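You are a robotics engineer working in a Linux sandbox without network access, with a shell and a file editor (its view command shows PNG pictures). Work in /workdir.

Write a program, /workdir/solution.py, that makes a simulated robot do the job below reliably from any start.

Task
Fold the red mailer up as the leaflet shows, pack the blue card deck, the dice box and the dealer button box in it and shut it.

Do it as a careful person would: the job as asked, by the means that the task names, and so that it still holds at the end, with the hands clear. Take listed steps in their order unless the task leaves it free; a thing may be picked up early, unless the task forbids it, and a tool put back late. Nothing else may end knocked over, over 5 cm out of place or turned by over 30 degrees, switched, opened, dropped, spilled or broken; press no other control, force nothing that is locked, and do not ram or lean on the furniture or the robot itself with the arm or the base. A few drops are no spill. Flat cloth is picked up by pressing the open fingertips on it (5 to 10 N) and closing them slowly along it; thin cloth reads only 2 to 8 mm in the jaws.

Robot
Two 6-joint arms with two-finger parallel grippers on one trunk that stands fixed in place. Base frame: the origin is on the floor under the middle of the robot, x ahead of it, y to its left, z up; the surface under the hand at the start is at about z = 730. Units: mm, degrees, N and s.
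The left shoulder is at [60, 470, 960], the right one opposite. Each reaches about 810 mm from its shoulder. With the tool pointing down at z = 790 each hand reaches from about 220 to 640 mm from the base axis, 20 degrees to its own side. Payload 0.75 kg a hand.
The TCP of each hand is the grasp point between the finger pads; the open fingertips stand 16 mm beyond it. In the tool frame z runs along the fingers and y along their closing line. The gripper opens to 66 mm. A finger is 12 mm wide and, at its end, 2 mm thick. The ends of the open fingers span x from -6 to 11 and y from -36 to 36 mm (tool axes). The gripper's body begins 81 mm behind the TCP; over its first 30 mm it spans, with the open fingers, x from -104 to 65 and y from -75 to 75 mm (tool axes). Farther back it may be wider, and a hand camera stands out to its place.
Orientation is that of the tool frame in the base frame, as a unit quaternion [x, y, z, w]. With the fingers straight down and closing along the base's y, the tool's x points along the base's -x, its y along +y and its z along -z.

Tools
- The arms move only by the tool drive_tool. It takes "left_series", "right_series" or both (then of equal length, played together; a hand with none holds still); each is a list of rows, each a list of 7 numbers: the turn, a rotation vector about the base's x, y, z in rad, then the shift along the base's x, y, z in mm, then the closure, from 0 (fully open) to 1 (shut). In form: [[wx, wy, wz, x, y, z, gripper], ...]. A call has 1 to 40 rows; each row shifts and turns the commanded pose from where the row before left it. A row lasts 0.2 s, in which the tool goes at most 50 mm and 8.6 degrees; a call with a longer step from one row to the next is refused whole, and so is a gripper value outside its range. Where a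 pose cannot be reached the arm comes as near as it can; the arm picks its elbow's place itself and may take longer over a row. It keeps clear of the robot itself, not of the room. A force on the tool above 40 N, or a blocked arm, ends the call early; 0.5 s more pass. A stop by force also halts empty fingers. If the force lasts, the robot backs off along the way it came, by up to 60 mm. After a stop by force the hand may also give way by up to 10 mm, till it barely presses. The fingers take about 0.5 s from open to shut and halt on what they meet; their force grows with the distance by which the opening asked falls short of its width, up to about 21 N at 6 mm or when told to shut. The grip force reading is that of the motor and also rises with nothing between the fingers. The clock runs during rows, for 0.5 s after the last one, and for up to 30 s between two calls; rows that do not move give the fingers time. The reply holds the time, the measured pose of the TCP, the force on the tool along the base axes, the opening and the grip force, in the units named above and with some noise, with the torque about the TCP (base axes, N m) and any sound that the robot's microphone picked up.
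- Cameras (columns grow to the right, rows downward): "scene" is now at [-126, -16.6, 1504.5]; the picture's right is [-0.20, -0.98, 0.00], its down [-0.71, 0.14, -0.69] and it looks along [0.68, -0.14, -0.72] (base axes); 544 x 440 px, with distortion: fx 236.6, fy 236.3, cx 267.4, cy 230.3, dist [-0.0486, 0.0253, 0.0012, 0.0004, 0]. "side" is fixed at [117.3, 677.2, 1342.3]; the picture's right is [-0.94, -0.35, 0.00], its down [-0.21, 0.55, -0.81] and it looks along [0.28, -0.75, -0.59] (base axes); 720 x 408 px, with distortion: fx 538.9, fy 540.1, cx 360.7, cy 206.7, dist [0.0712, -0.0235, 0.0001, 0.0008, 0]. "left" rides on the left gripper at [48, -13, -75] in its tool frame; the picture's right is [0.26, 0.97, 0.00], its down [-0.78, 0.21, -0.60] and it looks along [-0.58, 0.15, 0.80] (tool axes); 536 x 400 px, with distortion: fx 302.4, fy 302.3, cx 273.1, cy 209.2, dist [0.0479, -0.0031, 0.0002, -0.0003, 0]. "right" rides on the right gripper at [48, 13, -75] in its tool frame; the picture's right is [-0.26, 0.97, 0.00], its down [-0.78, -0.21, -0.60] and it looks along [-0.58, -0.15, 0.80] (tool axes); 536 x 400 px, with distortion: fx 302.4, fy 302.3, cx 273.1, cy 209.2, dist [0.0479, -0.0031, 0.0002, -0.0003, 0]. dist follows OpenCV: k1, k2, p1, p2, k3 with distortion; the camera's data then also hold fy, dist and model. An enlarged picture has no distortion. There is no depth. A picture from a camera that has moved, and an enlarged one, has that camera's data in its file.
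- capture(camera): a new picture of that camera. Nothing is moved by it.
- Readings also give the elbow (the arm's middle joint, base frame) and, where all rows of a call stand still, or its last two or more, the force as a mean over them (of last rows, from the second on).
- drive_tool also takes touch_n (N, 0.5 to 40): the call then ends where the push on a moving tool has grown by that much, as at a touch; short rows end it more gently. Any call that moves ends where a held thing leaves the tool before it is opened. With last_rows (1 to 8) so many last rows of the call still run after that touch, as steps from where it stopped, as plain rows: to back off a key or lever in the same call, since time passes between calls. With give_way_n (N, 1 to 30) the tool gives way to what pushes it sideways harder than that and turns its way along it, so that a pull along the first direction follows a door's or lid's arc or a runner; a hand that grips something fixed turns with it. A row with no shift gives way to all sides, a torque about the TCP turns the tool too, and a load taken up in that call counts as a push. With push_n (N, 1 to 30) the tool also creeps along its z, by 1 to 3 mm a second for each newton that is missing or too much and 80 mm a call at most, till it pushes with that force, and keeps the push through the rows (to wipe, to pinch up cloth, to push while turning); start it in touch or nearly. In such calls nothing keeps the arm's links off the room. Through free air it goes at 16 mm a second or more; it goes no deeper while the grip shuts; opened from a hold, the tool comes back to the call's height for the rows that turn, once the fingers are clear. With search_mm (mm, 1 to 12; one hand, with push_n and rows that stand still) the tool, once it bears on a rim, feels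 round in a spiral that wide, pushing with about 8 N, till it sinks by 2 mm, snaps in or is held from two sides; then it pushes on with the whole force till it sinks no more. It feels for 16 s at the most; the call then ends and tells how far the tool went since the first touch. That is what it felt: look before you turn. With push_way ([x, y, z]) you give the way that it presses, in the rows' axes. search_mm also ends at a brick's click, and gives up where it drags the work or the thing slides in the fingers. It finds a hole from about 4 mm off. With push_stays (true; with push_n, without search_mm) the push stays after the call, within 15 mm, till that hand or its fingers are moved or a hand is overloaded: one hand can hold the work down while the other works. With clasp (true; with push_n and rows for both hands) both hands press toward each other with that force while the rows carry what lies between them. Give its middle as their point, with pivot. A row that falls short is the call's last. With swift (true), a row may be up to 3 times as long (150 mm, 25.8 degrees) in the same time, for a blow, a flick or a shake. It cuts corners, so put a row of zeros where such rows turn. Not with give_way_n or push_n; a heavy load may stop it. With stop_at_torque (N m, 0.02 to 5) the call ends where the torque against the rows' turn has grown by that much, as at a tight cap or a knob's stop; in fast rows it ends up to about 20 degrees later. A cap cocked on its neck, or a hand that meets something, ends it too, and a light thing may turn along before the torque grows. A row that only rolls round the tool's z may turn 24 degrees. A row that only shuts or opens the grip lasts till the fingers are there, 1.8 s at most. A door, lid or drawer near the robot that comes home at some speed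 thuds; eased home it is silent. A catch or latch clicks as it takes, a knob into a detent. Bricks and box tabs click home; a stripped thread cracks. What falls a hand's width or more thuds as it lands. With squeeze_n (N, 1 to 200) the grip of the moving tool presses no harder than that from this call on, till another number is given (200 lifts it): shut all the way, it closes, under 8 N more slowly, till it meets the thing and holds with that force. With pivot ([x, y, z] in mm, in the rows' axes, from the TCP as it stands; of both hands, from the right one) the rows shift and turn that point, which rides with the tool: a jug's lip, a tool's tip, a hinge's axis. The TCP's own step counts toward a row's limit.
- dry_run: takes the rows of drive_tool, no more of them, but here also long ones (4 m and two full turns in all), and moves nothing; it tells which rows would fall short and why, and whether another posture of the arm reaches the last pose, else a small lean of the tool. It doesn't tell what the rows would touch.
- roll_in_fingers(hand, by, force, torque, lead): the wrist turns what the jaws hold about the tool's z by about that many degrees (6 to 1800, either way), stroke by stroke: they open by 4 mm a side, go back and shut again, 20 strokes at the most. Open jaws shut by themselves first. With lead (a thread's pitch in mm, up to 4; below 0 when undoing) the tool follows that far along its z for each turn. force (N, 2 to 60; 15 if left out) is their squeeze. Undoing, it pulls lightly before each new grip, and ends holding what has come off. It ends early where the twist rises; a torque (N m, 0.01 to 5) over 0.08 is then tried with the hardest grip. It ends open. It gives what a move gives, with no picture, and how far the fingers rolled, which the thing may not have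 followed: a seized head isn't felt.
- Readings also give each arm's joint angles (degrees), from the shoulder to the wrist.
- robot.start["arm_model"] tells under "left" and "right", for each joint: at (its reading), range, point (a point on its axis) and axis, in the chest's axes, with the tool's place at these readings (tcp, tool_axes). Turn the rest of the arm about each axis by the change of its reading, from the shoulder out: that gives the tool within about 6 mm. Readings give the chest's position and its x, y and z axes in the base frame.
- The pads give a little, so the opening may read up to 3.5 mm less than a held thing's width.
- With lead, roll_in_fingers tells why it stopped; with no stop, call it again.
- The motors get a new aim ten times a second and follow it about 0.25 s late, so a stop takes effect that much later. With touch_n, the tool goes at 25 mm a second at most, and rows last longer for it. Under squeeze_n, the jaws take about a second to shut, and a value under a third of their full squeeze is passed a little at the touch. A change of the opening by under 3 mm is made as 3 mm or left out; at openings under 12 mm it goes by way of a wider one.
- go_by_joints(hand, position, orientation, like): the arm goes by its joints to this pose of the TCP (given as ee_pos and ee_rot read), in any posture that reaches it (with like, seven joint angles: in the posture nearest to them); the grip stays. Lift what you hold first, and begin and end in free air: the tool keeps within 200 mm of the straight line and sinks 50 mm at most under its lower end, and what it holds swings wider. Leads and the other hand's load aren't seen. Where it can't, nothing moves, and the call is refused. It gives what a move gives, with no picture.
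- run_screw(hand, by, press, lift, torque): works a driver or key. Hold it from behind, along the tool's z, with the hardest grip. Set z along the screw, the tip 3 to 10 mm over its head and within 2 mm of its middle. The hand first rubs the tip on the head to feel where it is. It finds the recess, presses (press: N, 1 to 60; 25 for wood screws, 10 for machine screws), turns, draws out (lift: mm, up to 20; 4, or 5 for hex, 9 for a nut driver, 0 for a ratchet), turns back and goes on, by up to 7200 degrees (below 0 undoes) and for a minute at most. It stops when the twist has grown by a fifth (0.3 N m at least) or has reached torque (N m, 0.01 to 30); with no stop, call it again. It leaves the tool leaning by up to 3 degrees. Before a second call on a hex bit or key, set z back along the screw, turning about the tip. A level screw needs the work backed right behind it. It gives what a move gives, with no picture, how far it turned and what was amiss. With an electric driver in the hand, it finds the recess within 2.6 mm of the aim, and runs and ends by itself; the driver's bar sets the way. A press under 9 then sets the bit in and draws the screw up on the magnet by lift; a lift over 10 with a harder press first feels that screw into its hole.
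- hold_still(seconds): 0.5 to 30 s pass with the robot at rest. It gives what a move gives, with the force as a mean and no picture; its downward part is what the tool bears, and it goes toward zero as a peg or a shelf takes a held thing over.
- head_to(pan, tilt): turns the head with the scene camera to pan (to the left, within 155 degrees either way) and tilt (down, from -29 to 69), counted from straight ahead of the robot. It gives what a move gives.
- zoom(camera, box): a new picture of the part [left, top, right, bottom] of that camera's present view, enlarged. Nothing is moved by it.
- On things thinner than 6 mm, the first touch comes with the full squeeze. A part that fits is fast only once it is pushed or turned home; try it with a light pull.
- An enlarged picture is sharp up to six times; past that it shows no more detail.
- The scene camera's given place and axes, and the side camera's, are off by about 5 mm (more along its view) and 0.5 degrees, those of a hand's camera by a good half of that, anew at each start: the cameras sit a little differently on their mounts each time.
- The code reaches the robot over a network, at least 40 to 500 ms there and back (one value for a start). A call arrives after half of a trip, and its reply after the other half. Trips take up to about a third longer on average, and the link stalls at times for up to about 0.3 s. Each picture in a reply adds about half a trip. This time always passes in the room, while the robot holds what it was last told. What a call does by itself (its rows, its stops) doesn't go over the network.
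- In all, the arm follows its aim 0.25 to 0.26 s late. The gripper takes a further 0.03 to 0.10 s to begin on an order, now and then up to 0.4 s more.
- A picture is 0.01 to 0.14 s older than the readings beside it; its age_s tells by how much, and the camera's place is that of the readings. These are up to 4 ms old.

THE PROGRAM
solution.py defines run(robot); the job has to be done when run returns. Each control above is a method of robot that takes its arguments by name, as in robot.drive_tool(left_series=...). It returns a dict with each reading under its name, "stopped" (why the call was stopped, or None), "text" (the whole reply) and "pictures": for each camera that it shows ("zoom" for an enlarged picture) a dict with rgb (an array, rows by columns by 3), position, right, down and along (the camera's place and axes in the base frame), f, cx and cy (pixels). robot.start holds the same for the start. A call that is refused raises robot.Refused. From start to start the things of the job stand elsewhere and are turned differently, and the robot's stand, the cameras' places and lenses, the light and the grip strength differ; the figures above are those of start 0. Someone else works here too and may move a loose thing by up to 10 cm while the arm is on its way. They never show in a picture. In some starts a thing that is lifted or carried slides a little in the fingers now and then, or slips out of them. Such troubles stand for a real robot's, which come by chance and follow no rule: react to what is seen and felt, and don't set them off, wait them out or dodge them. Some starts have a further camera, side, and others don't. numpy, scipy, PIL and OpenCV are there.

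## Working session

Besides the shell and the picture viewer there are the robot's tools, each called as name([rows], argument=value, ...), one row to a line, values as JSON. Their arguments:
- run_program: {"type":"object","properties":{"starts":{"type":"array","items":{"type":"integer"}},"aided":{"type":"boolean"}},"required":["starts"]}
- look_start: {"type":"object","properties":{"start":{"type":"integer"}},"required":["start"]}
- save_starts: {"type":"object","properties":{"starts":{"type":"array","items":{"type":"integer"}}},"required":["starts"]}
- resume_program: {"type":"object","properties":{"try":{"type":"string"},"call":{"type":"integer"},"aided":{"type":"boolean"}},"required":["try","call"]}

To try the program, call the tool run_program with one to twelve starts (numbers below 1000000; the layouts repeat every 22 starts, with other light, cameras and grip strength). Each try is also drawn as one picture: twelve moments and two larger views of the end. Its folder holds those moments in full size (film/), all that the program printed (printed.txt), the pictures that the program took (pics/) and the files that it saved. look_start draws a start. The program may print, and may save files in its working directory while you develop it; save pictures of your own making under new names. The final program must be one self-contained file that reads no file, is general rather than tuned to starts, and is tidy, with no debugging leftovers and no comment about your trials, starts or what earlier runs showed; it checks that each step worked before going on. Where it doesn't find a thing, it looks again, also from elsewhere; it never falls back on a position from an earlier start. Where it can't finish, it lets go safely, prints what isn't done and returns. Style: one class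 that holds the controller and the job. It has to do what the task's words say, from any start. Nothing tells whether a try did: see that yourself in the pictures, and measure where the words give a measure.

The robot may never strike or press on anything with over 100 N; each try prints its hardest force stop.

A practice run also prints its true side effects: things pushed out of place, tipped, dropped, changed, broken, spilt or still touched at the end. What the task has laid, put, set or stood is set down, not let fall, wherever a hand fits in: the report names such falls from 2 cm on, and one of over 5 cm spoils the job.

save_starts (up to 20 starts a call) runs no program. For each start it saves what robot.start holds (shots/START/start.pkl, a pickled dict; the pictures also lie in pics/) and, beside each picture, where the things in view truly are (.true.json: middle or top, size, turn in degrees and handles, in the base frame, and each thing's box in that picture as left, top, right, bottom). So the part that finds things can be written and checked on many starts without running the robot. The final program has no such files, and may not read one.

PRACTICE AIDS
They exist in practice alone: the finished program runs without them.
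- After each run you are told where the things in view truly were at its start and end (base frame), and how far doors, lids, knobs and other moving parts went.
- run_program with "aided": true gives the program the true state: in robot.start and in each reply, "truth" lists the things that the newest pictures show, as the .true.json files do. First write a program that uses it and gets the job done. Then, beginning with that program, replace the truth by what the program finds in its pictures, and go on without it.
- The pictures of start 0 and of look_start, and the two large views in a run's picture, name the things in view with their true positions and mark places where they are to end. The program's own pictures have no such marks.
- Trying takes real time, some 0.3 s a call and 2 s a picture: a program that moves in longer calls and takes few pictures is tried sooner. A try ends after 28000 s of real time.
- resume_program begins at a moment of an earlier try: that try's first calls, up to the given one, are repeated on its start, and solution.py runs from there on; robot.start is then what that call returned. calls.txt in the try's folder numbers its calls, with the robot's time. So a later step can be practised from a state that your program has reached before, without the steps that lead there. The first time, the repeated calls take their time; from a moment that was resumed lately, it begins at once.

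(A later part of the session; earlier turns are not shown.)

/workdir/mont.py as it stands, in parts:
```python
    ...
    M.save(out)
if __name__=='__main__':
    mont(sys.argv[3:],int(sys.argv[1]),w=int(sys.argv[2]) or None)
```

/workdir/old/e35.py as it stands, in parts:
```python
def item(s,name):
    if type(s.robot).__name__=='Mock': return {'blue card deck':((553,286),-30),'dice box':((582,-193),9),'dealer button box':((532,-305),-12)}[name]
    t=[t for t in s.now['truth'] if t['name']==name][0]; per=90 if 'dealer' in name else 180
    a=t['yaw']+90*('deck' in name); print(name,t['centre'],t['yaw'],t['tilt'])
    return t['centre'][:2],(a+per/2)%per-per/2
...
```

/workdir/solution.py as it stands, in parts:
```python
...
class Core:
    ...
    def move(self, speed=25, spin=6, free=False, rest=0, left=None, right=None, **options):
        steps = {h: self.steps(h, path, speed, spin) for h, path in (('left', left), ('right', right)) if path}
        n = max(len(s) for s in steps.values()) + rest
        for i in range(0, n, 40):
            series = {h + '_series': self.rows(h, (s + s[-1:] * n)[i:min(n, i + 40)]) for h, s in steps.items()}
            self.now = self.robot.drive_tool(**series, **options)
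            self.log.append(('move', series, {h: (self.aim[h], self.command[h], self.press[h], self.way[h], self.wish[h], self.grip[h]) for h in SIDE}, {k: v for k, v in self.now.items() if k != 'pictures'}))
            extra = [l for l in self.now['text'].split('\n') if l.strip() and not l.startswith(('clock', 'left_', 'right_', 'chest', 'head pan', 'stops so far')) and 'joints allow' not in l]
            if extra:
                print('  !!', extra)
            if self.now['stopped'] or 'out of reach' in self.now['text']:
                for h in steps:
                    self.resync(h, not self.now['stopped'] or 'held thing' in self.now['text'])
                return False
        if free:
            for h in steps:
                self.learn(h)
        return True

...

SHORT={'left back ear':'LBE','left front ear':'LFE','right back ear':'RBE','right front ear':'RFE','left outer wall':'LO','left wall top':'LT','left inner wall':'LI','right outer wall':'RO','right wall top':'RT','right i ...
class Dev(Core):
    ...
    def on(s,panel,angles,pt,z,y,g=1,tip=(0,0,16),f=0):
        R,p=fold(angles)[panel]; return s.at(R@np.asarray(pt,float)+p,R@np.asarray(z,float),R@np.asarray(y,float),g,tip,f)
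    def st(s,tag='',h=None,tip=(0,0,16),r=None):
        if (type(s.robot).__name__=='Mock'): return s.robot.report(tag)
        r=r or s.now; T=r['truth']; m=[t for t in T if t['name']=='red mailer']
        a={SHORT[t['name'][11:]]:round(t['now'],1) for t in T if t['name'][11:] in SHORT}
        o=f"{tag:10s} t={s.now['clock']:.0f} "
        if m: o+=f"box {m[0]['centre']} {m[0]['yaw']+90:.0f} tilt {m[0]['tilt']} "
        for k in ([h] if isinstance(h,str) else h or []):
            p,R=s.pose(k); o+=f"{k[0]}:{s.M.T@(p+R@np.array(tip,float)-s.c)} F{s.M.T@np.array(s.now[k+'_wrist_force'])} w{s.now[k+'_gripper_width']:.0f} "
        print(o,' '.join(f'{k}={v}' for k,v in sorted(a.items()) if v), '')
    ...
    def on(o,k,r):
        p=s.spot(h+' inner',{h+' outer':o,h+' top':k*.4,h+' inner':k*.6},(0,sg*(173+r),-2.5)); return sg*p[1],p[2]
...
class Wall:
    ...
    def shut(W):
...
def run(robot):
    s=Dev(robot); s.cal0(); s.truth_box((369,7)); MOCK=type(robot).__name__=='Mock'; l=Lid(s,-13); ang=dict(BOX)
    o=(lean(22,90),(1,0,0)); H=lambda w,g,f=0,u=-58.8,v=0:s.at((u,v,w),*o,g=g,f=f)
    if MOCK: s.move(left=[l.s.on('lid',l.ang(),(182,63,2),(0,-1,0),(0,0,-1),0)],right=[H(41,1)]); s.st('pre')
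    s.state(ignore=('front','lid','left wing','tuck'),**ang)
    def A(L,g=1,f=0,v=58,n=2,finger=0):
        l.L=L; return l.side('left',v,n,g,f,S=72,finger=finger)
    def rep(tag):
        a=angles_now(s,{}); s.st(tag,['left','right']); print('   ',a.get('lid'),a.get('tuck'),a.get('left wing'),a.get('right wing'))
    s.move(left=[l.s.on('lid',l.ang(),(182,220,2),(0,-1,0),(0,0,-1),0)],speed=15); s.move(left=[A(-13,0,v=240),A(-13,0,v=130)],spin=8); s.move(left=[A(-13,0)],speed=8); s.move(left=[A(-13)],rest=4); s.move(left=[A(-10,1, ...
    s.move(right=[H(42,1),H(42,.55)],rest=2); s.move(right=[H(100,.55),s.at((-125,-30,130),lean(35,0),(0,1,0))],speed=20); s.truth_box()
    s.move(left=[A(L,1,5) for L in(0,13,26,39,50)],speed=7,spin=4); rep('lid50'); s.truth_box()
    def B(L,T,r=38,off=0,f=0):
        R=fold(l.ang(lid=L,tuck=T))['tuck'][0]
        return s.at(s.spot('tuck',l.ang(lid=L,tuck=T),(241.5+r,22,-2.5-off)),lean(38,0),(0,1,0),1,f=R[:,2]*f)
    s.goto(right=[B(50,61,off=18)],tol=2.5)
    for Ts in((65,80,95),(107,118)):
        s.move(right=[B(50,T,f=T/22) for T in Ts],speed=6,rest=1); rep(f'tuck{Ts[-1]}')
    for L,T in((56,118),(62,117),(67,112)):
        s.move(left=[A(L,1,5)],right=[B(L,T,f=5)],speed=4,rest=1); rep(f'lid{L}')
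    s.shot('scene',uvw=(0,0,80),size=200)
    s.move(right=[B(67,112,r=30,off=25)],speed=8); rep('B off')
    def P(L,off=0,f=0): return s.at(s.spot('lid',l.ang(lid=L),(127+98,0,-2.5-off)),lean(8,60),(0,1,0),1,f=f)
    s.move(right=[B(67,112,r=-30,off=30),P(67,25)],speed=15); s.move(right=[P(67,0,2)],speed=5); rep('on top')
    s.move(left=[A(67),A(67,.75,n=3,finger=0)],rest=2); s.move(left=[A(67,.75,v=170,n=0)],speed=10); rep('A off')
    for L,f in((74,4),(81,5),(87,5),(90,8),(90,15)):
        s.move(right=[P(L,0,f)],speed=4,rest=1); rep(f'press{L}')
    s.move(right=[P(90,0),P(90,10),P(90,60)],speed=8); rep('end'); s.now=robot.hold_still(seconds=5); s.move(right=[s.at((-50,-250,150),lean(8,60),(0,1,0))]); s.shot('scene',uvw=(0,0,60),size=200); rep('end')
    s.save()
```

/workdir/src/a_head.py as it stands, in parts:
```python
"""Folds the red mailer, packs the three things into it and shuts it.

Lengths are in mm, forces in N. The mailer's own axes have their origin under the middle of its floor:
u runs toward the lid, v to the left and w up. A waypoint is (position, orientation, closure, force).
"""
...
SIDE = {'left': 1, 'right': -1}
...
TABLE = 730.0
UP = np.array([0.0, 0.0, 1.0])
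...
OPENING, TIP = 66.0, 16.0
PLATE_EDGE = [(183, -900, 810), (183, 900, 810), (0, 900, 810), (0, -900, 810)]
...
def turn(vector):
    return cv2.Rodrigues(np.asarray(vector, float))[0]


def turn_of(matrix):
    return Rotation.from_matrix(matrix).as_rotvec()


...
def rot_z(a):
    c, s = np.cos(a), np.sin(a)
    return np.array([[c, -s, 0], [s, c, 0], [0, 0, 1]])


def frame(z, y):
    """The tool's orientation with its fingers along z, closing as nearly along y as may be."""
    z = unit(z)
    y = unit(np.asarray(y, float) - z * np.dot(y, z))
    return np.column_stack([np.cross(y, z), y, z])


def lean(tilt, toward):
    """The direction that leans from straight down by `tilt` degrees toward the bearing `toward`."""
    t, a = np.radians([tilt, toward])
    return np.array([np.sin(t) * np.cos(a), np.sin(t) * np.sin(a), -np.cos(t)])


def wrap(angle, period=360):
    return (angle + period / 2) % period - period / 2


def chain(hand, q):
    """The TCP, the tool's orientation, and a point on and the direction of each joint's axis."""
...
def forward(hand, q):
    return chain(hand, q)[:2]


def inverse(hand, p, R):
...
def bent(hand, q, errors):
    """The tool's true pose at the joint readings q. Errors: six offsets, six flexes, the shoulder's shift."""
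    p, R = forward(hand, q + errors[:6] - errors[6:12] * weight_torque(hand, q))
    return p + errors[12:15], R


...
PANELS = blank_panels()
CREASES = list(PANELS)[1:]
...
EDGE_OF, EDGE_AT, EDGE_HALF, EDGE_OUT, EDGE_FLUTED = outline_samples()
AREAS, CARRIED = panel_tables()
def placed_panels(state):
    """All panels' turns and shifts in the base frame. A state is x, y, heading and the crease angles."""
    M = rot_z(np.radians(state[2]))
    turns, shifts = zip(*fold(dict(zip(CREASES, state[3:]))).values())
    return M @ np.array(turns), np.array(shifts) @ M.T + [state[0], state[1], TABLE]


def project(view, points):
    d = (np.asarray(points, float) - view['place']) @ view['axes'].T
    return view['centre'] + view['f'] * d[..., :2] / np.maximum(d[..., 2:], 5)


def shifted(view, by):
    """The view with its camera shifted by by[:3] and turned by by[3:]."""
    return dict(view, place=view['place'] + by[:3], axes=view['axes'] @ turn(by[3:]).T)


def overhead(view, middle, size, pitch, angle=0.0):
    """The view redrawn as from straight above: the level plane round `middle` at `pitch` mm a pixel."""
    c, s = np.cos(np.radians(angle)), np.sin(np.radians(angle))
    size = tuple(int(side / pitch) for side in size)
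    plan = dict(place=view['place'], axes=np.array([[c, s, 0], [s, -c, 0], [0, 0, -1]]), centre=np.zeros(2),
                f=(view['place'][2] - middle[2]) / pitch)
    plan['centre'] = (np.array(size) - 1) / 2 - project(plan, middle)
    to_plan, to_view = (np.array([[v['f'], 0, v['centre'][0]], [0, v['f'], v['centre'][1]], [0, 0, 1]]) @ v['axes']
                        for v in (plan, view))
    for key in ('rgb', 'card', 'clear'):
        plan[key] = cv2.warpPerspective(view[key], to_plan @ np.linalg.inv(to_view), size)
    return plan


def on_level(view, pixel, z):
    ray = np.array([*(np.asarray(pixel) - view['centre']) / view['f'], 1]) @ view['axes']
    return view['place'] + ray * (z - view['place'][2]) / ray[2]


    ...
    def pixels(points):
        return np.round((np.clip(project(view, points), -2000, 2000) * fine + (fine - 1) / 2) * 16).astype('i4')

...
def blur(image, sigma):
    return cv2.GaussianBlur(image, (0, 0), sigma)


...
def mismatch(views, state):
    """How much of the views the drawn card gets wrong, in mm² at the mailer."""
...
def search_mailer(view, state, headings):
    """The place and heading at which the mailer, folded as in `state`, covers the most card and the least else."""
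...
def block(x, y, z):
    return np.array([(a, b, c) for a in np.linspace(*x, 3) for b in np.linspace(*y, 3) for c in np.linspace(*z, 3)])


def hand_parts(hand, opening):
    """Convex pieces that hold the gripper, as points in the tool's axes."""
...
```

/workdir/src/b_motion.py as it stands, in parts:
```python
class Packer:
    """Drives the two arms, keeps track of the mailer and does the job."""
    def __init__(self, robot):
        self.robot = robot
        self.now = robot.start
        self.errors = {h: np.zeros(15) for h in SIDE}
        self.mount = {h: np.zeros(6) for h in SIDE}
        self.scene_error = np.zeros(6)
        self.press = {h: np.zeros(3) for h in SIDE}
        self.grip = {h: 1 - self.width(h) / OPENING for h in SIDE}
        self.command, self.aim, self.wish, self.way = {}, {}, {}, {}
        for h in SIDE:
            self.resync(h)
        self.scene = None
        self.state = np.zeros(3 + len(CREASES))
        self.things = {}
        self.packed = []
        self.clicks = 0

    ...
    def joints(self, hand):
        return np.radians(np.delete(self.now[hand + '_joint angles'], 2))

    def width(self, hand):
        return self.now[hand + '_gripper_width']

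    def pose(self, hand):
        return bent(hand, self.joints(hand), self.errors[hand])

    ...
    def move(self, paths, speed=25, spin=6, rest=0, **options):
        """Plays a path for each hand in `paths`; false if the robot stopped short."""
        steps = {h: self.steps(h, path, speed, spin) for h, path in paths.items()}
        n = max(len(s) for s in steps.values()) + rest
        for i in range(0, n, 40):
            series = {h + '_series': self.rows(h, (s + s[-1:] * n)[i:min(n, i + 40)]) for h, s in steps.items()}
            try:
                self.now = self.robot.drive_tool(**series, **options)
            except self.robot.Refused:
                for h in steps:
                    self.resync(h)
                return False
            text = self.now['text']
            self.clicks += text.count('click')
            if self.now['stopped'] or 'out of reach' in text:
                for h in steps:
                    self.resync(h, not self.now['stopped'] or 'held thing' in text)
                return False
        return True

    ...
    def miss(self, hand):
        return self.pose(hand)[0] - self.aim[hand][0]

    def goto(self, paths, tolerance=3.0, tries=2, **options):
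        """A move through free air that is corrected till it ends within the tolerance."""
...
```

```bash
cd /workdir && cat >> src/a_head.py <<'E'


# The things to pack: length, width, height, and where each goes in the mailer (v, and the height that it rests on).
THINGS = {'blue card deck': (89, 58, 18, 28, 3), 'dice box': (88, 36, 18, -38, 3), 'dealer button box': (54, 54, 17, 28, 21)}


def thing_top(name, pitch):
    """The print on a thing's top, its length along the columns."""
    length, width = THINGS[name][:2]
    v, u = np.mgrid[:width, :length] - np.array([width - 1, length - 1])[:, None, None] / 2
    inset = np.minimum(length / 2 - np.abs(u), width / 2 - np.abs(v))
    white = (200, 200, 200)
    if name == 'blue card deck':
        ground = (45, 75, 150)
        marks = [((inset > 4) & (inset < 10), white), ((np.abs(inset - 15) < 1), white), (np.hypot(u, v) < 10.5, white)]
    elif name == 'dice box':
        ground = (200, 195, 175)
        marks = [((np.abs(v - 8) < 6) & (np.abs(wrap(u, 15)) < 6) & (np.abs(u) < 37), (170, 55, 60)),
                 ((np.abs(v + 8) < 4.5) & (np.abs(u) < 37), (140, 137, 125))]
    else:
        ground = (45, 45, 50)
        marks = [(np.hypot(u, v) < 23, white), ((np.abs(u) < 18) & (np.abs(v) < 3.5), (130, 130, 130))]
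    top = np.full((width, length, 3), ground, 'f4')
    for where, colour in marks:
        top[where] = colour
    return cv2.resize(blur(top, 0.8), (int(length / pitch), int(width / pitch)), interpolation=cv2.INTER_AREA)


def match_thing(view, name, middle, span, pitch, angles):
    """The best match of a thing's top within `span` of `middle` (its top's height): the score, and x, y, bearing."""
    top, best = thing_top(name, pitch), (-1.0, None)
    filled = np.where(view['clear'][..., None] > 0.5, view['rgb'], np.median(view['rgb'], (0, 1))).astype('f4')
    view = dict(view, rgb=blur(filled, max(0.3, 0.4 * pitch * view['f'] / np.linalg.norm(view['place'] - middle))))
    for angle in angles:
        plan = overhead(view, middle, np.array(THINGS[name][:2]) + 2 * span, pitch, angle)
        scores = cv2.matchTemplate(plan['rgb'], top, cv2.TM_CCOEFF_NORMED)
        scores *= cv2.matchTemplate(plan['clear'], np.ones_like(top[..., 0]), cv2.TM_CCORR) > 0.7 * top[..., 0].size
        _, score, _, corner = cv2.minMaxLoc(scores)
        if score > best[0]:
            best = score, np.r_[on_level(plan, corner + (np.array(top.shape[1::-1]) - 1) / 2, middle[2])[:2], angle]
    return best


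# Poses of the left hand from which it looks at the flat blank to find its own errors: place, fingers, closing line.
SURVEY = [((420, 280, 890), (0.34, -0.93, -0.17), (-0.76, -0.37, 0.54)),
          ((390, 110, 850), (-0.66, -0.38, -0.64), (-0.44, 0.89, -0.08)),
          ((290, 30, 870), (0.06, -0.07, -1.0), (-0.17, 0.98, -0.08)),
          ((390, 100, 850), (0.54, 0.45, -0.71), (0.64, -0.77, 0.0)),
          ((430, 100, 900), (0.06, -0.07, -1.0), (0.17, -0.98, 0.08)),
          ((320, 170, 880), (0.0, -0.5, -0.87), (0.77, 0.56, -0.32)),
          ((310, 270, 890), (-0.17, -0.97, -0.17), (-0.56, 0.24, -0.79))]
ARM_SPREAD = np.r_[np.radians([2] * 6), np.radians([0.01, 0.15, 0.15, 0.4, 0.4, 0.4]), 2, 2, 2]
CAMERA_SPREAD = {'hand': np.repeat([2.5, np.radians(0.35)], 3), 'scene': np.repeat([6, np.radians(0.6)], 3)}
E
cat > src/c_see.py <<'E'

    # ---- Seeing

    def robot_pieces(self):
        """Convex clouds of points that hold both arms and the plate that they stand on."""
        pieces = [np.array(PLATE_EDGE)]
        for h in SIDE:
            p, R = self.pose(h)
            pieces += [part @ R.T + p for part in hand_parts(h, self.width(h))]
            shoulder, _, elbow, wrist = chain(h, self.joints(h))[2][:4]
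            for a, b in ((shoulder, elbow), (elbow, wrist)):
                pieces.append(np.vstack([block((-38, 38), (-38, 38), (-38, 38)) + c for c in np.linspace(a, b, 4)]))
        return pieces

    def view(self, camera, picture):
        """A picture without distortion, with its camera's true place, its map of red card and its clear pixels."""
        rgb, f, centre = picture['rgb'].astype('f4'), picture['f'], np.array([picture['cx'], picture['cy']])
        clear = np.ones(rgb.shape[:2], 'f4')
        if 'dist' in picture:
            lens, ideal = (np.array([[f, 0, centre[0]], [0, fy, centre[1]], [0, 0, 1]]) for fy in (picture['fy'], f))
            rgb, clear = (cv2.undistort(image, lens, np.asarray(picture['dist']), None, ideal) for image in (rgb, clear))
        given = picture['position'], np.array([picture[k] for k in ('right', 'down', 'along')])
        q = self.joints(camera) if camera in SIDE else None
        view = dict(camera=camera, rgb=rgb, f=f, centre=centre, given=given, joints=q,
                    spread=np.repeat([1.5, 0.006] if camera in SIDE else [0.05, 0.0001], 3))
        view['place'], view['axes'] = true_camera(view, self.errors[camera])
        for piece in self.robot_pieces():
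            ahead = piece[(piece - view['place']) @ view['axes'][2] > 12]
            if len(ahead) > 2:
                cv2.fillConvexPoly(clear, cv2.convexHull(np.round(project(view, ahead)).astype('i4')), 0)
        view['clear'] = cv2.erode(clear, np.ones((7, 7), 'u1'))
        redness = (rgb[..., 0] - rgb[..., 1]) / (rgb[..., 0] + rgb[..., 1] + 8)
        shown = redness[view['clear'] > 0.5]
        red, plain = np.median(np.r_[shown[shown > 0.34], 0.5]), np.median(np.r_[shown[shown < 0.12], 0.0])
        view['card'] = np.clip((redness - plain) / (red - plain) * 1.4 - 0.2, 0, 1).astype('f4')
        return view

    def capture(self, camera):
        return self.view(camera, self.robot.capture(camera=camera)['pictures'][camera])

    def enlarge(self, points, margin=30):
        """The head camera's enlarged view of the given points."""
        whole, seen = self.scene['size'], project(self.scene, points)
        part = max((np.ptp(seen, axis=0) + margin * self.scene['f'] / 450) / whole)
        half = whole / 2 * min(part, 1)
        middle = np.clip((seen.min(0) + seen.max(0)) / 2, half, whole - half)
        box = [float(x) for x in (*middle - half, *middle + half)]
        return self.view('scene', self.robot.zoom(camera='scene', box=box)['pictures']['zoom'])

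    def mailer_view(self, margin=30):
        turns, shifts = placed_panels(self.state)
        corners = np.vstack([np.array(p[3]) @ R[:, :2].T + s for p, R, s in zip(PANELS.values(), turns, shifts)])
        return self.enlarge(np.maximum(corners, [220, -2000, 0]), margin)

    def table_view(self):
        return self.enlarge(block((220, 620), (-430, 430), (TABLE, TABLE)))

    def angle(self, crease):
        return self.state[3 + CREASES.index(crease)]

    def angles(self, **changes):
        return {**dict(zip(CREASES, self.state[3:])), **changes}

    def expect(self, angles):
        """Notes the angles at which creases should now stand, for the next look to start from."""
        for crease, angle in angles.items():
            self.state[3 + CREASES.index(crease)] = angle
            self.slack[CREASES.index(crease)] = 8

    def settle(self, views, state, ranges):
        """Fits the mailer near `state`, first trying each crease in `ranges` at all of its angles there."""
        spread = np.r_[15, 15, 6, self.slack]
        state = fit_mailer(views, state, np.r_[spread[:3], np.minimum(self.slack, 1.5)], [(4, 32), (2, 12)])[0]
        for crease, (low, high) in ranges.items():
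            trials = np.tile(state, (int((high - low) / 5) + 1, 1))
            trials[:, 3 + CREASES.index(crease)] = np.linspace(low, high, len(trials))
            state = min(trials, key=lambda trial: mismatch(views, trial))
        state, _, _, good, share = fit_mailer(views, state, spread, [(3, 18), (2, 10), (1, 6), (1, 4)])
        return state, share * (good > 50)

    def look(self, ranges=None, hands=()):
        """Brings the mailer's state up to date; where it isn't found as expected, it is searched for."""
        ranges = ranges or {}
        for attempt in range(3):
            views = [self.mailer_view(30 + 60 * attempt)] + [self.capture(h) for h in (SIDE if attempt else hands)]
            state, share = self.settle(views, self.state, ranges)
            if share < 0.68:
                headings = self.state[2] + np.arange(-48, 49, 6)
                other = self.settle(views, search_mailer(self.table_view(), self.state, headings), ranges)
                state, share = max((state, share), other, key=lambda fit: fit[1])
            if share > 0.55:
                self.state = state
                return
        raise RuntimeError('the mailer is not seen as it should be')

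    def find_blank(self):
        """Finds the flat blank anywhere on the table; gives the head camera's view of it."""
        for _ in range(3):
            self.state = search_mailer(self.table_view(), self.state, range(-180, 180, 6))
            view = self.mailer_view(50)
            view['spread'] = CAMERA_SPREAD['scene']
            self.state, _, _, good, share = fit_mailer([view], self.state, np.r_[30, 30, 10, self.slack], FIRST_PASSES)
            if good > 100 and share > 0.6:
                return view
        raise RuntimeError('the flat mailer is not found')

    def sighting(self, view):
        """Where a camera truly is by its view of the flat blank, and how firmly that is known; None if unclear."""
        view = dict(view, spread=np.repeat([20, 0.07], 3))
        fixed = np.full(len(self.state), 1e-3)
        for nudge in np.vstack([np.zeros(3), view['axes'] * 0.08, view['axes'] * -0.08]):
            start = shifted(view, np.r_[0, 0, 0, nudge])
            _, error, cover, good, share = fit_mailer([start], self.state, fixed, FIRST_PASSES)
            if good > 70 and share > 0.65:
                found = shifted(start, error[0])
                scatter = np.diag(np.repeat([0.5, 0.002], 3) ** 2) * (view['camera'] in SIDE)
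                return view, found['place'], found['axes'], np.linalg.inv(np.linalg.cholesky(cover[-6:, -6:] + scatter))

    def solve_errors(self, sightings):
        """Sets the errors of the arms and cameras that best explain the sightings; gives the blank's true pose."""
        spread = np.r_[np.tile(np.r_[ARM_SPREAD, CAMERA_SPREAD['hand']], 2), CAMERA_SPREAD['scene'], 15, 15, 2]
        middle = np.array([*self.state[:2], 0])

        def split(x):
            left, right, scene, blank = np.split(x * spread, [21, 42, 48])
            return {'left': left, 'right': right, 'scene': scene}, blank

        def misses(x):
            errors, blank = split(x)
            M, out = rot_z(np.radians(blank[2])), [x]
            for view, place, axes, firmness in sightings:
                p, A = true_camera(view, errors[view['camera']])
                out.append(firmness @ np.r_[p - M @ (place - middle) - middle - [*blank[:2], 0], turn_of(A.T @ axes @ M.T)])
            return np.concatenate(out)

        self.errors, blank = split(least_squares(misses, np.zeros(len(spread)), loss='soft_l1', f_scale=2, max_nfev=12).x)
        return self.state[:3] + blank

    def calibrate(self):
        """Each hand looks at the flat blank from several poses, which tells where hands and cameras truly are."""
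        self.robot.head_to(pan=0, tilt=58)
        self.retire(*SIDE)
        whole = self.capture('scene')
        self.scene = {key: whole[key] for key in ('place', 'axes', 'f', 'centre')}
        self.scene['size'] = np.array(whole['clear'].shape[::-1], float)
        for _ in range(4):
            self.errors = {camera: 0 * errors for camera, errors in self.errors.items()}
            sightings = [self.sighting(self.find_blank())]
            across = np.clip(self.point((70, 0, 0))[1], -60, 60)
            for hand, s in SIDE.items():
                mirror = np.array([1, s, 1])
                for place, fingers, closing in SURVEY:
                    goal = place * mirror + [0, across, 0], frame(fingers * mirror, closing * mirror * s), 0, 0
                    self.move({hand: [(np.array([*goal[0][:2], 900]), *goal[1:]), goal]}, speed=35, spin=8, rest=2)
                    sightings.append(self.sighting(self.capture(hand)))
                self.retire(hand)
            sightings = [s for s in sightings if s]
            after = dict(self.mailer_view(50), spread=CAMERA_SPREAD['scene'])
            state, _, _, _, share = fit_mailer([after], self.state, np.r_[30, 30, 10, self.slack], FIRST_PASSES)
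            counts = [sum(s[0]['camera'] == camera for s in sightings) for camera in self.errors]
            if share > 0.6 and np.abs(state - self.state)[:3].max() < 3 and min(counts[:2]) >= 5 and counts[2]:
                self.state[:3] = self.solve_errors(sightings)
                for h in SIDE:
                    self.aim[h] = self.pose(h)
                return
        raise RuntimeError('the hands could not be calibrated on the flat mailer')

    def find_thing(self, name):
        """Searches the table for a thing; gives its x, y and bearing."""
        top = TABLE + THINGS[name][2]
        sides = (1, -1) if self.things.get(name, (0, 1 if name == 'blue card deck' else -1))[1] > 0 else (-1, 1)
        for attempt in range(3):
            for s in sides:
                view = self.enlarge(block((200, 640), (-30 * s, 640 * s), (top, top)), 0)
                _, rough = match_thing(view, name, np.array([400, 300 * s, top]), 340, 2.5, range(0, 360, 10))
                score, found = match_thing(view, name, np.array([*rough[:2], top]), 8, 1, rough[2] + np.arange(-10, 11, 2))
                if score > 0.62:
                    self.things[name] = found
                    return found
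            self.retire(*SIDE, out=(500, 180, 330)[attempt], ahead=(230, 250, 480)[attempt])
        raise RuntimeError(f'the {name} is not found')
E
python - <<'E'
import re
p='/workdir/src/a_head.py'; t=open(p).read()
t=t.replace('''def overhead(view''','''def true_camera(view, errors):
    """A camera's true place and axes. A hand's errors are those of its arm, then of its camera's mount."""
    place, axes = view['given']
    if view['camera'] == 'scene':
        return place + errors[:3], axes @ turn(errors[3:]).T
    (read_p, read_R), (p, R) = forward(view['camera'], view['joints']), bent(view['camera'], view['joints'], errors)
    return p + R @ (read_R.T @ (place - read_p) + errors[15:18]), axes @ read_R @ turn(errors[18:]).T @ R.T


def overhead(view''')
t+="FIRST_PASSES = [(6, 48), (4, 28), (2, 12), (1, 6), (1, 4)]\n"
open(p,'w').write(t)
p='/workdir/src/b_motion.py'; t=open(p).read()
t=t.replace('''        self.errors = {h: np.zeros(15) for h in SIDE}
        self.mount = {h: np.zeros(6) for h in SIDE}
        self.scene_error = np.zeros(6)
''','''        self.errors = {'left': np.zeros(21), 'right': np.zeros(21), 'scene': np.zeros(6)}
''').replace('''        self.things = {}
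''','''        self.slack = np.full(len(CREASES), 0.3)
        self.things = {}
''')
t+='''
    def point(self, uvw):
        """A point given in the mailer's axes, in the base frame."""
        return rot_z(np.radians(self.state[2])) @ np.asarray(uvw, float) + [*self.state[:2], TABLE]

    def local(self, point):
        return (point - self.point((0, 0, 0))) @ rot_z(np.radians(self.state[2]))

    def at(self, uvw, fingers, closing, grip=1, finger=0, force=0):
        """The waypoint with a fingertip at uvw: that on the tool's side `finger` (1 or -1), or their middle (0).

        All is in the mailer's axes; a force that is a plain number presses down."""
        M = rot_z(np.radians(self.state[2]))
        R = M @ frame(fingers, closing)
        force = force if np.isscalar(force) else M @ np.asarray(force, float)
        return self.point(uvw) - R @ [0, finger * OPENING / 2 * (1 - grip), TIP], R, grip, force

    def tip(self, hand, finger=0):
        """Where that fingertip truly is, in the mailer's axes."""
        p, R = self.pose(hand)
        return self.local(p + R @ [0, finger * self.width(hand) / 2, TIP])

    def retire(self, *hands, out=400, ahead=300):
        """Takes the hands up and aside, out of the head camera's way."""
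        paths = {}
        for h in hands:
            p, R = self.aim[h]
            aside = np.array([ahead, SIDE[h] * out, 930.0])
            paths[h] = [(np.array([*p[:2], max(p[2], 880)]), R, None, 0), (aside, frame(-UP, (0, 1, 0)), None, 0)]
        self.move(paths, speed=35, spin=8)
'''
open(p,'w').write(t)
E
cat > src/d_job.py <<'E'

    # ---- Handling the things

    def grasp_pose(self, place, height, grip):
        """The waypoint with the fingertips round a thing at `place` (x, y, bearing), `height` over the table."""
        R = rot_z(np.radians(place[2])) @ frame(lean(18, 0), (0, 1, 0))
        return np.array([*place[:2], TABLE + height]) - R[:, 2] * TIP, R, grip, 0

    def holds(self, hand, name):
        return abs(self.width(hand) - THINGS[name][1] + 1.5) < 5

    def pick(self, name):
        """Takes a thing from the table across its width, looking at it on the way down; gives the hand."""
        length, width, height = THINGS[name][:3]
        period, wide = 90 if length == width else 180, max(0, 1 - (width + 22) / OPENING)
        for _ in range(6):
            place = self.find_thing(name)
            hand = 'left' if place[1] > 0 else 'right'
            for over, span, tolerance in ((115, 30, 5), (42, 14, 2)):
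                self.goto({hand: [self.grasp_pose((*place[:2], wrap(place[2], period)), over, wide)]}, tolerance)
                middle = np.array([*place[:2], TABLE + height])
                score, place = match_thing(self.capture(hand), name, middle, span, 1, place[2] + np.arange(-9, 10, 1.5))
                if score < 0.55:
                    break
            else:
                self.things[name] = place
                place = (*place[:2], wrap(place[2], period))
                self.goto({hand: [self.grasp_pose(place, 27, wide)]}, 1.5, speed=8)
                self.move({hand: [self.grasp_pose(place, 4, wide)]}, speed=6)
                if self.miss(hand)[2] < 6:
                    self.move({hand: [self.grasp_pose(place, 4, 1)]}, rest=3)
                    self.move({hand: [self.grasp_pose(place, 20, 1)]}, speed=8)
                    if self.holds(hand, name):
                        return hand
                    self.move({hand: [self.grasp_pose(place, 5, 1), self.grasp_pose(place, 5, 0)]}, speed=8, rest=2)
                self.move({hand: [self.grasp_pose(place, 45, None)]}, speed=10)
            self.retire(hand)
        raise RuntimeError(f'the {name} could not be picked up')

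    def in_the_way(self, name):
        x, y = self.things[name][:2]
        return not (x > 505 and (y > 360 or y < -310))

    def clear_table(self):
        """Sets the things down out of the way of the folding."""
        for name in THINGS:
            self.find_thing(name)
        for name in THINGS:
            for _ in range(4):
                if not self.in_the_way(name):
                    break
                hand = self.pick(name)
                others = [place[:2] for other, place in self.things.items() if other != name]
                slots = [(540, SIDE[hand] * y) for y in np.arange(345 + 55 * (hand == 'left'), 580, 20)]
                slot = max(slots, key=lambda slot: min(100, *(np.linalg.norm(slot - other) for other in others)))
                path = [self.grasp_pose((*self.things[name][:2], wrap(self.things[name][2], 90 if 'dealer' in name else 180)), 36, 1),
                        self.grasp_pose((*slot, 0), 36, 1)]
                self.goto({hand: path}, 6, speed=20)
                self.move({hand: [self.grasp_pose((*slot, 0), 4, 1)]}, speed=6)
                self.move({hand: [self.grasp_pose((*slot, 0), 4, 0)]}, rest=2)
                self.move({hand: [self.grasp_pose((*slot, 0), 45, 0)]}, speed=10)
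                self.retire(hand)
                self.find_thing(name)

    # ---- Turning the flat blank

    def slide_track(self, goal, count):
        """Poses that lead the blank to the goal and keep its far edge off the leaflet."""
        def extent(heading):
            return (EDGE_AT @ rot_z(np.radians(heading))[0]).max()
        track = np.linspace(self.state[:3], goal, count)
        limit = np.maximum(FAR_LIMIT, self.state[0] + extent(self.state[2]) - 3 * np.arange(count))
        track[:, 0] = np.minimum(track[:, 0], limit - [extent(heading) for heading in track[:, 2]])
        return track

    def slide(self, track):
        """Both hands press on the blank with their shut fingertips and lead it along the track."""
        inland = cv2.erode(AREAS.max(0), np.ones((41, 41), 'u1'))
        spots = np.array([(u, v, 0) for u in range(-100, 300, 20) for v in range(-210, 211, 20)
                          if inland[v + 320, u + 320] and not (abs(u) < 70 and 75 < abs(v) < 108)])
        ways = np.array([spots @ rot_z(np.radians(a)).T + [x, y, TABLE] for x, y, a in track])
        fits = [(ways[..., 0] > 228).all(0) & (np.linalg.norm(ways[..., :2] - [60, 470 * s], axis=2) < 560).all(0)
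                for s in SIDE.values()]
        apart = (ways[:, :, None, 1] - ways[:, None, :, 1]).min(0)
        cost = (np.linalg.norm((spots[:, None] + spots) / 2 - [60, 0, 0], axis=2) + 2 * np.abs(apart - 200)
                + 1e3 * ~(fits[0][:, None] & fits[1] & (apart > 155)))
        chosen = dict(zip(SIDE, np.unravel_index(cost.argmin(), cost.shape)))

        def press(hand, k, height, force=0, pull=0):
            way = ways[:, chosen[hand]]
            R = frame(lean(10, -90 * SIDE[hand]), (0, 1, 0))
            ahead = way[min(k + 1, len(way) - 1)] - way[max(k - 1, 0)]
            return way[k] + UP * height - R[:, 2] * TIP, R, 1, pull * ahead / (np.linalg.norm(ahead) + 0.5) - force * UP

        self.goto({h: [press(h, 0, 80), press(h, 0, 15)] for h in SIDE}, 6)
        self.move({h: [press(h, 0, 4), press(h, 0, 3, 15)] for h in SIDE}, speed=5)
        self.move({h: [press(h, k, 3, 15, 5) for k in range(1, len(track))] for h in SIDE}, speed=50)
        self.move({h: [press(h, len(track) - 1, 4), press(h, len(track) - 1, 60)] for h in SIDE}, speed=15)

    def turn_blank(self):
        """Turns the blank so that its front wall faces the right hand and its lid the left."""
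        for _ in range(10):
            self.look()
            off = CROSSWISE - self.state[:3]
            if np.abs(off[:2]).max() < 14 and abs(off[2]) < 4.5:
                return
            part = min(1, 50 / (abs(off[2]) + 1e-6))
            count = int((np.linalg.norm(off[:2]) + 2.5 * abs(off[2])) * part / 8) + 3
            self.slide(self.slide_track(self.state[:3] + off * part, count))
            self.state[:3] += off * part * 0.85
            self.move({h: [(np.array([300, 300 * s, 900.0]), self.aim[h][1], 1, 0)] for h, s in SIDE.items()}, speed=35)
        raise RuntimeError('the blank could not be turned')
E
cat >> src/a_head.py <<'E'
FAR_LIMIT = 606
CROSSWISE = np.array([355.0, -10.0, 89.0])
E
cat > src/z_end.py <<'E'

    # ---- The job

    def plan(self):
        return [('finding the mailer', self.calibrate),
                ('clearing the table', self.clear_table),
                ('turning the blank', self.turn_blank)]

    def work(self):
        plan = self.plan()
        for k, (_, step) in enumerate(plan):
            try:
                step()
            except RuntimeError as trouble:
                print(f'Stopped: {trouble}. Not done: ' + ', '.join(name for name, _ in plan[k:]) + '.')
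                return
        print('The mailer is folded, packed and shut.')


def run(robot):
    Packer(robot).work()
E
cat > src/dev_tail.py <<'E'


# ======== development only
import pickle, time, sys, traceback
np.set_printoptions(precision=1, suppress=True, linewidth=220)
SHORT = [''.join(w[0].upper() for w in c.split()) if ' ' in c else {'front':'F','back':'B','lid':'LID','tuck':'TK'}[c] for c in CREASES]
def truth_state(T):
    x = np.full(19, np.nan)
    for t in T or []:
        if t['name'] == 'red mailer': x[:3] = *t['centre'][:2], wrap(t['yaw'] + 90)
        elif 'now' in t and t['name'].startswith('red mailer'):
            n = t['name'][11:].replace('tuck flap', 'tuck').replace(' lid wing', ' wing').replace(' wall top', ' top').replace(' wall', '')
            x[3 + CREASES.index(n)] = t['now']
    return x
class Spy:
    def __init__(s, robot, job):
        s.r, s.job, s.start, s.Refused, s.calls, s.truth, s.pics = robot, job, robot.start, robot.Refused, 0, robot.start.get('truth'), 0
    def call(s, name, **k):
        s.calls += 1
        try: r = getattr(s.r, name)(**k)
        except s.Refused as e:
            s.job.say('  !! refused', name, str(e)[:200]); raise
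        s.truth = r.get('truth', s.truth)
        if name == 'drive_tool':
            extra = [l for l in r['text'].split('\n') if l.strip() and not l.startswith(('clock', 'left_', 'right_', 'chest', 'head pan', 'stops so far')) and 'joints allow' not in l]
            if extra: s.job.say('  !!', s.calls, sys._getframe(3).f_code.co_name, sys._getframe(3).f_lineno, str(extra)[:260])
        return r
    def drive_tool(s, **k): return s.call('drive_tool', **k)
    def capture(s, **k): return s.call('capture', **k)
    def zoom(s, **k): return s.call('zoom', **k)
    def head_to(s, **k): return s.call('head_to', **k)
    def hold_still(s, **k): return s.call('hold_still', **k)
class Dev(Packer):
    def __init__(s, robot):
        s.log, s.t0 = [], time.time()
        super().__init__(Spy(robot, s))
    def say(s, *a): print(*a, flush=True)
    def snapshot(s): return pickle.dumps({k: v for k, v in s.__dict__.items() if k not in ('robot', 'now', 'log', 't0')})
    def view(s, camera, picture):
        s.log.append(('view', s.robot.calls, camera, dict(picture, rgb=cv2.imencode('.png', picture['rgb'][..., ::-1])[1]), s.snapshot(), {k: v for k, v in s.now.items() if k not in ('pictures', 'truth', 'arm_model')}, s.robot.truth))
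        return super().view(camera, picture)
    def move(s, paths, *a, **k):
        ok = super().move(paths, *a, **k); x = truth_state(s.robot.truth)
        f = sys._getframe(1); f = f.f_back if f.f_code.co_name == 'goto' else f
        s.log.append(('move', s.robot.calls, f.f_code.co_name, f.f_lineno, s.now['clock'], x, s.state.copy(), {h: (s.tip(h), s.miss(h) @ rot_z(np.radians(s.state[2])), np.array(s.now[h + '_wrist_force']), s.width(h), np.degrees(s.joints(h)), h in paths) for h in SIDE}))
        return ok
    def show(s, tag):
        x = truth_state(s.robot.truth); d = s.state - x
        s.say(f'{s.robot.calls:4d} t{s.now["clock"]:.0f} {tag}', s.state[:3], 'err', d[:3], ' '.join(f'{n}={a:.0f}' + (f'({e:+.0f})' if abs(e) > 2.5 else '') for n, a, e in zip(SHORT, s.state[3:], d[3:]) if abs(a) > 1 or abs(e) > 2.5))
    def settle(s, *a):
        r = super().settle(*a); s.shares = getattr(s, 'shares', []) + [round(r[1], 2)]; return r
    def look(s, *a, **k):
        s.shares = []
        try: return super().look(*a, **k)
        finally: s.show(f'look {sys._getframe(1).f_code.co_name} {s.shares}')
    def sighting(s, v):
        r = super().sighting(v)
        if not r: s.say('no sighting', v['camera'], s.robot.calls)
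        return r
    def solve_errors(s, sightings):
        r = super().solve_errors(sightings)
        for c, e in s.errors.items(): s.say(c, *((np.degrees(e[:12]), e[12:18], np.degrees(e[18:])) if c in SIDE else (e[:3], np.degrees(e[3:]))))
        s.say('blank', r, 'true', truth_state(s.robot.truth)[:3])
        return r
    def find_thing(s, name):
        r = super().find_thing(name); t = [t for t in s.robot.truth or [] if t['name'] == name]
        s.say(s.robot.calls, 'found', name, r, t and (t[0]['centre'], t[0]['yaw'], t[0]['tilt'])); return r
    def work(s):
        plan = s.plan(); first = 0
        if RESUME:
            first, s.robot.calls, blob = RESUME; s.__dict__.update(pickle.loads(blob))
        try:
            for k, (name, step) in list(enumerate(plan))[first:LAST]:
                s.log.append(('stage', s.robot.calls, k, s.snapshot(), s.now['clock'])); s.say(f'== {k} {name} call {s.robot.calls} real {time.time() - s.t0:.0f}')
                step()
            s.log.append(('stage', s.robot.calls, k + 1, s.snapshot(), s.now['clock'])); s.say(f'== END call {s.robot.calls} real {time.time() - s.t0:.0f}')
        except Exception:
            s.say('FAILED', traceback.format_exc()[-700:])
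        pickle.dump(s.log, open('log.pkl', 'wb'))
def run(robot):
    Dev(robot).work()
E
cat > mk.py <<'E'
"""mk.py final | mk.py dev [LAST] | mk.py RUN STAGE [LAST]"""
import sys,pickle,glob
a=sys.argv[1:]; text=''.join(open(f).read() for f in sorted(glob.glob('src/?_*.py')))
if a[0]!='final':
    res=None
    if a[0]!='dev':
        l=[l for l in pickle.load(open(f'runs/{a[0]}/log.pkl','rb')) if l[0]=='stage' and l[2]==int(a[1])][0]; res=(l[2],l[1],l[3]); print('call',l[1],'clock',l[4]); a=a[1:]
    text+=f'\nRESUME={res!r}\nLAST={int(a[1]) if len(a)>1 else None}\n'+open('src/dev_tail.py').read()
open('solution.py','w').write(text)
E
cp mock.py old/mock_old.py; cat > mock.py <<'E'
"""Offline run of the plan with an ideal robot: reports joint margins and clearances. mock.py START [FIRST LAST [x y heading]]"""
import sys,pickle,glob,json,numpy as np,cv2
from scipy.spatial import cKDTree
exec(compile(''.join(open(f).read() for f in sorted(glob.glob('/workdir/src/?_*.py'))),'solution.py','exec'))
np.set_printoptions(precision=0,suppress=True,linewidth=200)
def loft(secs,step=5):
    out=[]
    for a,b in zip(secs[:-1],secs[1:]):
        a,b=np.array(a,float),np.array(b,float)
        for t in np.linspace(0,1,int(abs(b[0]-a[0])/step)+2):
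            z,x0,x1,y0,y1=a+(b-a)*t; xs=np.linspace(x0,x1,int((x1-x0)/step)+2); ys=np.linspace(y0,y1,int((y1-y0)/step)+2)
            out+=[(x,y,z) for x in xs for y in ys if t in(0,1) or x in(x0,x1) or y in(y0,y1)]
    return np.array(out)
FING=loft([(16,-5,7,0,2),(-42,-27,27,0,24),(-78,-22,22,0,24)],4)
PARTS={'rail':loft([(-78,-26,26,-75,75),(-97,-26,26,-75,75)],6),'d405':loft([(-88,-104,-62,-21,21),(-125,-100,-55,-21,21)],6),'wrist':loft([(-97,-55,22,-25,25),(-150,-30,22,-25,25),(-225,-25,25,-30,30)],8)}
CAM=loft([(-72,44,65,4,26),(-95,44,65,4,26)],6); PARTS['cam']=CAM
def cloud(g,h):
    o=33*(1-g); return dict(PARTS,cam=CAM*[1,-SIDE[h],1],fP=FING+[0,o,0],fM=FING*[1,-1,1]-[0,o,0])
MAPS={}
for n,(_,_,_,o) in PANELS.items():
    m=np.ones((700,700),'u1'); cv2.fillPoly(m,[np.round(np.array(o)[:,::-1]+350).astype('i4')],0); MAPS[n]=cv2.distanceTransform(m,cv2.DIST_L2,5)
LIM=np.array([[-175,175],[-104,70],[2,178],[-175,175],[-105,126],[-175,175]])
class Rob:
    class Refused(Exception): pass
    def head_to(s,**k): pass
class Mock(Packer):
    def __init__(s,start):
        r=Rob(); r.start=pickle.load(open(f'/workdir/shots/{start}/start.pkl','rb')); super().__init__(r); s.now=dict(r.start,text='',stopped=None)
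        T={t['name']:t for f in glob.glob(f'/workdir/shots/{start}/pics/*.true.json') for t in json.load(open(f))['things']}
        s.state[:3]=*T['red mailer']['centre'][:2],wrap(T['red mailer']['yaw']+90)
        s.things={n:np.array([*T[n]['centre'][:2],T[n]['yaw']+90*('deck' in n)]) for n in THINGS}; s.q={h:s.joints(h) for h in SIDE}; s.held=None; s.quiet=False; s.rowsum=0
    def note(s,k,v,lim):
        if v<lim: s.acc[k]=min(s.acc.get(k,1e9),v)
    def move(s,paths,speed=25,spin=6,rest=0,**o):
        steps={h:s.steps(h,p,speed,spin) for h,p in paths.items()}; s.acc={}; n=max(map(len,steps.values())); s.rowsum+=n+rest+4
        turns,shifts=placed_panels(s.state)
        for i in range(n):
            for h,st in steps.items():
                p,R,g,f=st[min(i,len(st)-1)]; s.aim[h]=p,R; s.grip[h]=g; s.press[h]=f
                q=inverse(h,p,R); d=np.degrees(q); s.note(h[0]+':jump',-np.abs(np.degrees(q-s.q[h])).max(),-25); s.q[h]=s.wish[h]=q
                s.note(h[0]+':q5',abs(d[4]),20); s.note(h[0]+':bend',d[2]-11.3,30)
                for j in range(6): s.note(f'{h[0]}:lim{j+1}',min(d[j]-LIM[j,0],LIM[j,1]-d[j]),6)
                s.now[h+'_joint angles']=list(np.insert(d,2,0)); s.now[h+'_gripper_width']=max(3,66*(1-g))
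            W={h:{k:P@s.aim[h][1].T+s.aim[h][0] for k,P in cloud(s.grip[h],h).items()} for h in SIDE}
            if np.linalg.norm(s.aim['left'][0]-s.aim['right'][0])<330:
                s.note('hands',cKDTree(np.vstack(list(W['left'].values()))[::2]).query(np.vstack(list(W['right'].values()))[::3],distance_upper_bound=50)[0].min(),18)
            for h in steps:
                for k,P in W[h].items():
                    if k!='cam': s.note(f'{h[0]}:{k}-plate',np.hypot(np.maximum(P[:,0]-180,0),np.maximum(P[:,2]-835,0)).min(),10)
                    s.note(f'{h[0]}:{k}-leaflet',(625+(P[:,2]-730)*.25-P[:,0]+np.maximum(np.abs(P[:,1]+50)-300,0)).min(),10)
                    s.note(f'{h[0]}:{k}-table',P[:,2].min()-730,8 if k in PARTS else -4)
                    if P[:,2].min()<1000:
                        for name,R,p in zip(PANELS,turns,shifts):
                            if k not in PARTS and (not FINGERS or abs(R[2,2]-1)<1e-3 and p[2]<733): continue
                            X=(P-p)@R; ij=np.clip(np.round(X[:,:2]+350).astype(int),0,699)
                            s.note(f'{h[0]}:{k}-{name}',np.hypot(MAPS[name][ij[:,0],ij[:,1]],X[:,2]).min()-1.5,6)
        f=sys._getframe(1); f=f.f_back if f.f_code.co_name=='goto' else f
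        if s.acc and not s.quiet: print(f'  {f.f_code.co_name}:{f.f_lineno}',' '.join(h[0]+str(np.degrees(s.q[h]).round().astype(int).tolist()).replace(' ','') for h in steps),' '.join(f'{k}={v:.0f}' for k,v in s.acc.items()))
        if s.held and s.grip[s.held[0]]>.9: p,R=s.aim[s.held[0]]; s.things[s.held[1]]=np.r_[(p+R[:,2]*16)[:2],np.degrees(np.arctan2(R[1,1],R[0,1]))-90]
        else: s.held=None
        return True
    def learn(s,h): pass
    def look(s,*a,**k): pass
    def capture(s,c): return dict(place=0,axes=0,f=0,centre=0,clear=np.ones((2,2)))
    def mailer_view(s,*a): return {}
    def find_blank(s): return 0
    def sighting(s,v): s.n=getattr(s,'n',-1)+1; return [{'camera':(['scene']+['left']*7+['right']*7)[s.n]}]
    def solve_errors(s,a): return s.state[:3]
    def find_thing(s,n): return s.things[n]
    def holds(s,h,n): s.held=h,n; return True
def fit_mailer(v,state,*a): return state,0,0,100,1
def match_thing(v,name,m,*a): return 1,np.r_[m[:2],job.things[name][2]]
FINGERS='-f' in sys.argv
if __name__=='__main__':
    a=[float(x) for x in sys.argv[1:] if x!='-f']; job=Mock(int(a[0])); first,last=(int(a[1]),int(a[2])) if len(a)>1 else (0,99)
    for k,(name,step) in list(enumerate(job.plan()))[:last]:
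        job.quiet=k<first
        if k==first and len(a)>3: job.state[:3]=a[3:6]
        if not job.quiet: print('==',k,name,job.state[:3],'t',job.rowsum//5)
        step()
    print('== end',job.state[:3],'t',job.rowsum//5)
E
for i in 0 3 7; do python mock.py $i; done
```

```text
== 0 finding the mailer [312. -46.   7.] t 0
== 1 clearing the table [312. -46.   7.] t 70
== 2 turning the blank [312. -46.   7.] t 133
== end [355. -10.  88.] t 176
== 0 finding the mailer [ 261. -151.  -18.] t 0
== 1 clearing the table [ 261. -151.  -18.] t 70
  pick:777 r[15,12,139,-38,18,75] r:q5=18
  pick:785 r[15,16,139,-45,16,82] r:q5=16
  pick:786 r[15,21,139,-60,13,98] r:q5=13
  pick:788 r[15,21,139,-60,13,98] r:q5=13
  pick:789 r[15,17,139,-49,15,87] r:q5=14
  clear_table:815 r[-2,31,105,1,26,-3] r:q5=17
== 2 turning the blank [ 261. -151.  -18.] t 113
== end [352. -14.  86.] t 161
== 0 finding the mailer [352.  54. -40.] t 0
== 1 clearing the table [352.  54. -40.] t 70
== 2 turning the blank [352.  54. -40.] t 141
== end [355. -10.  88.] t 198
```

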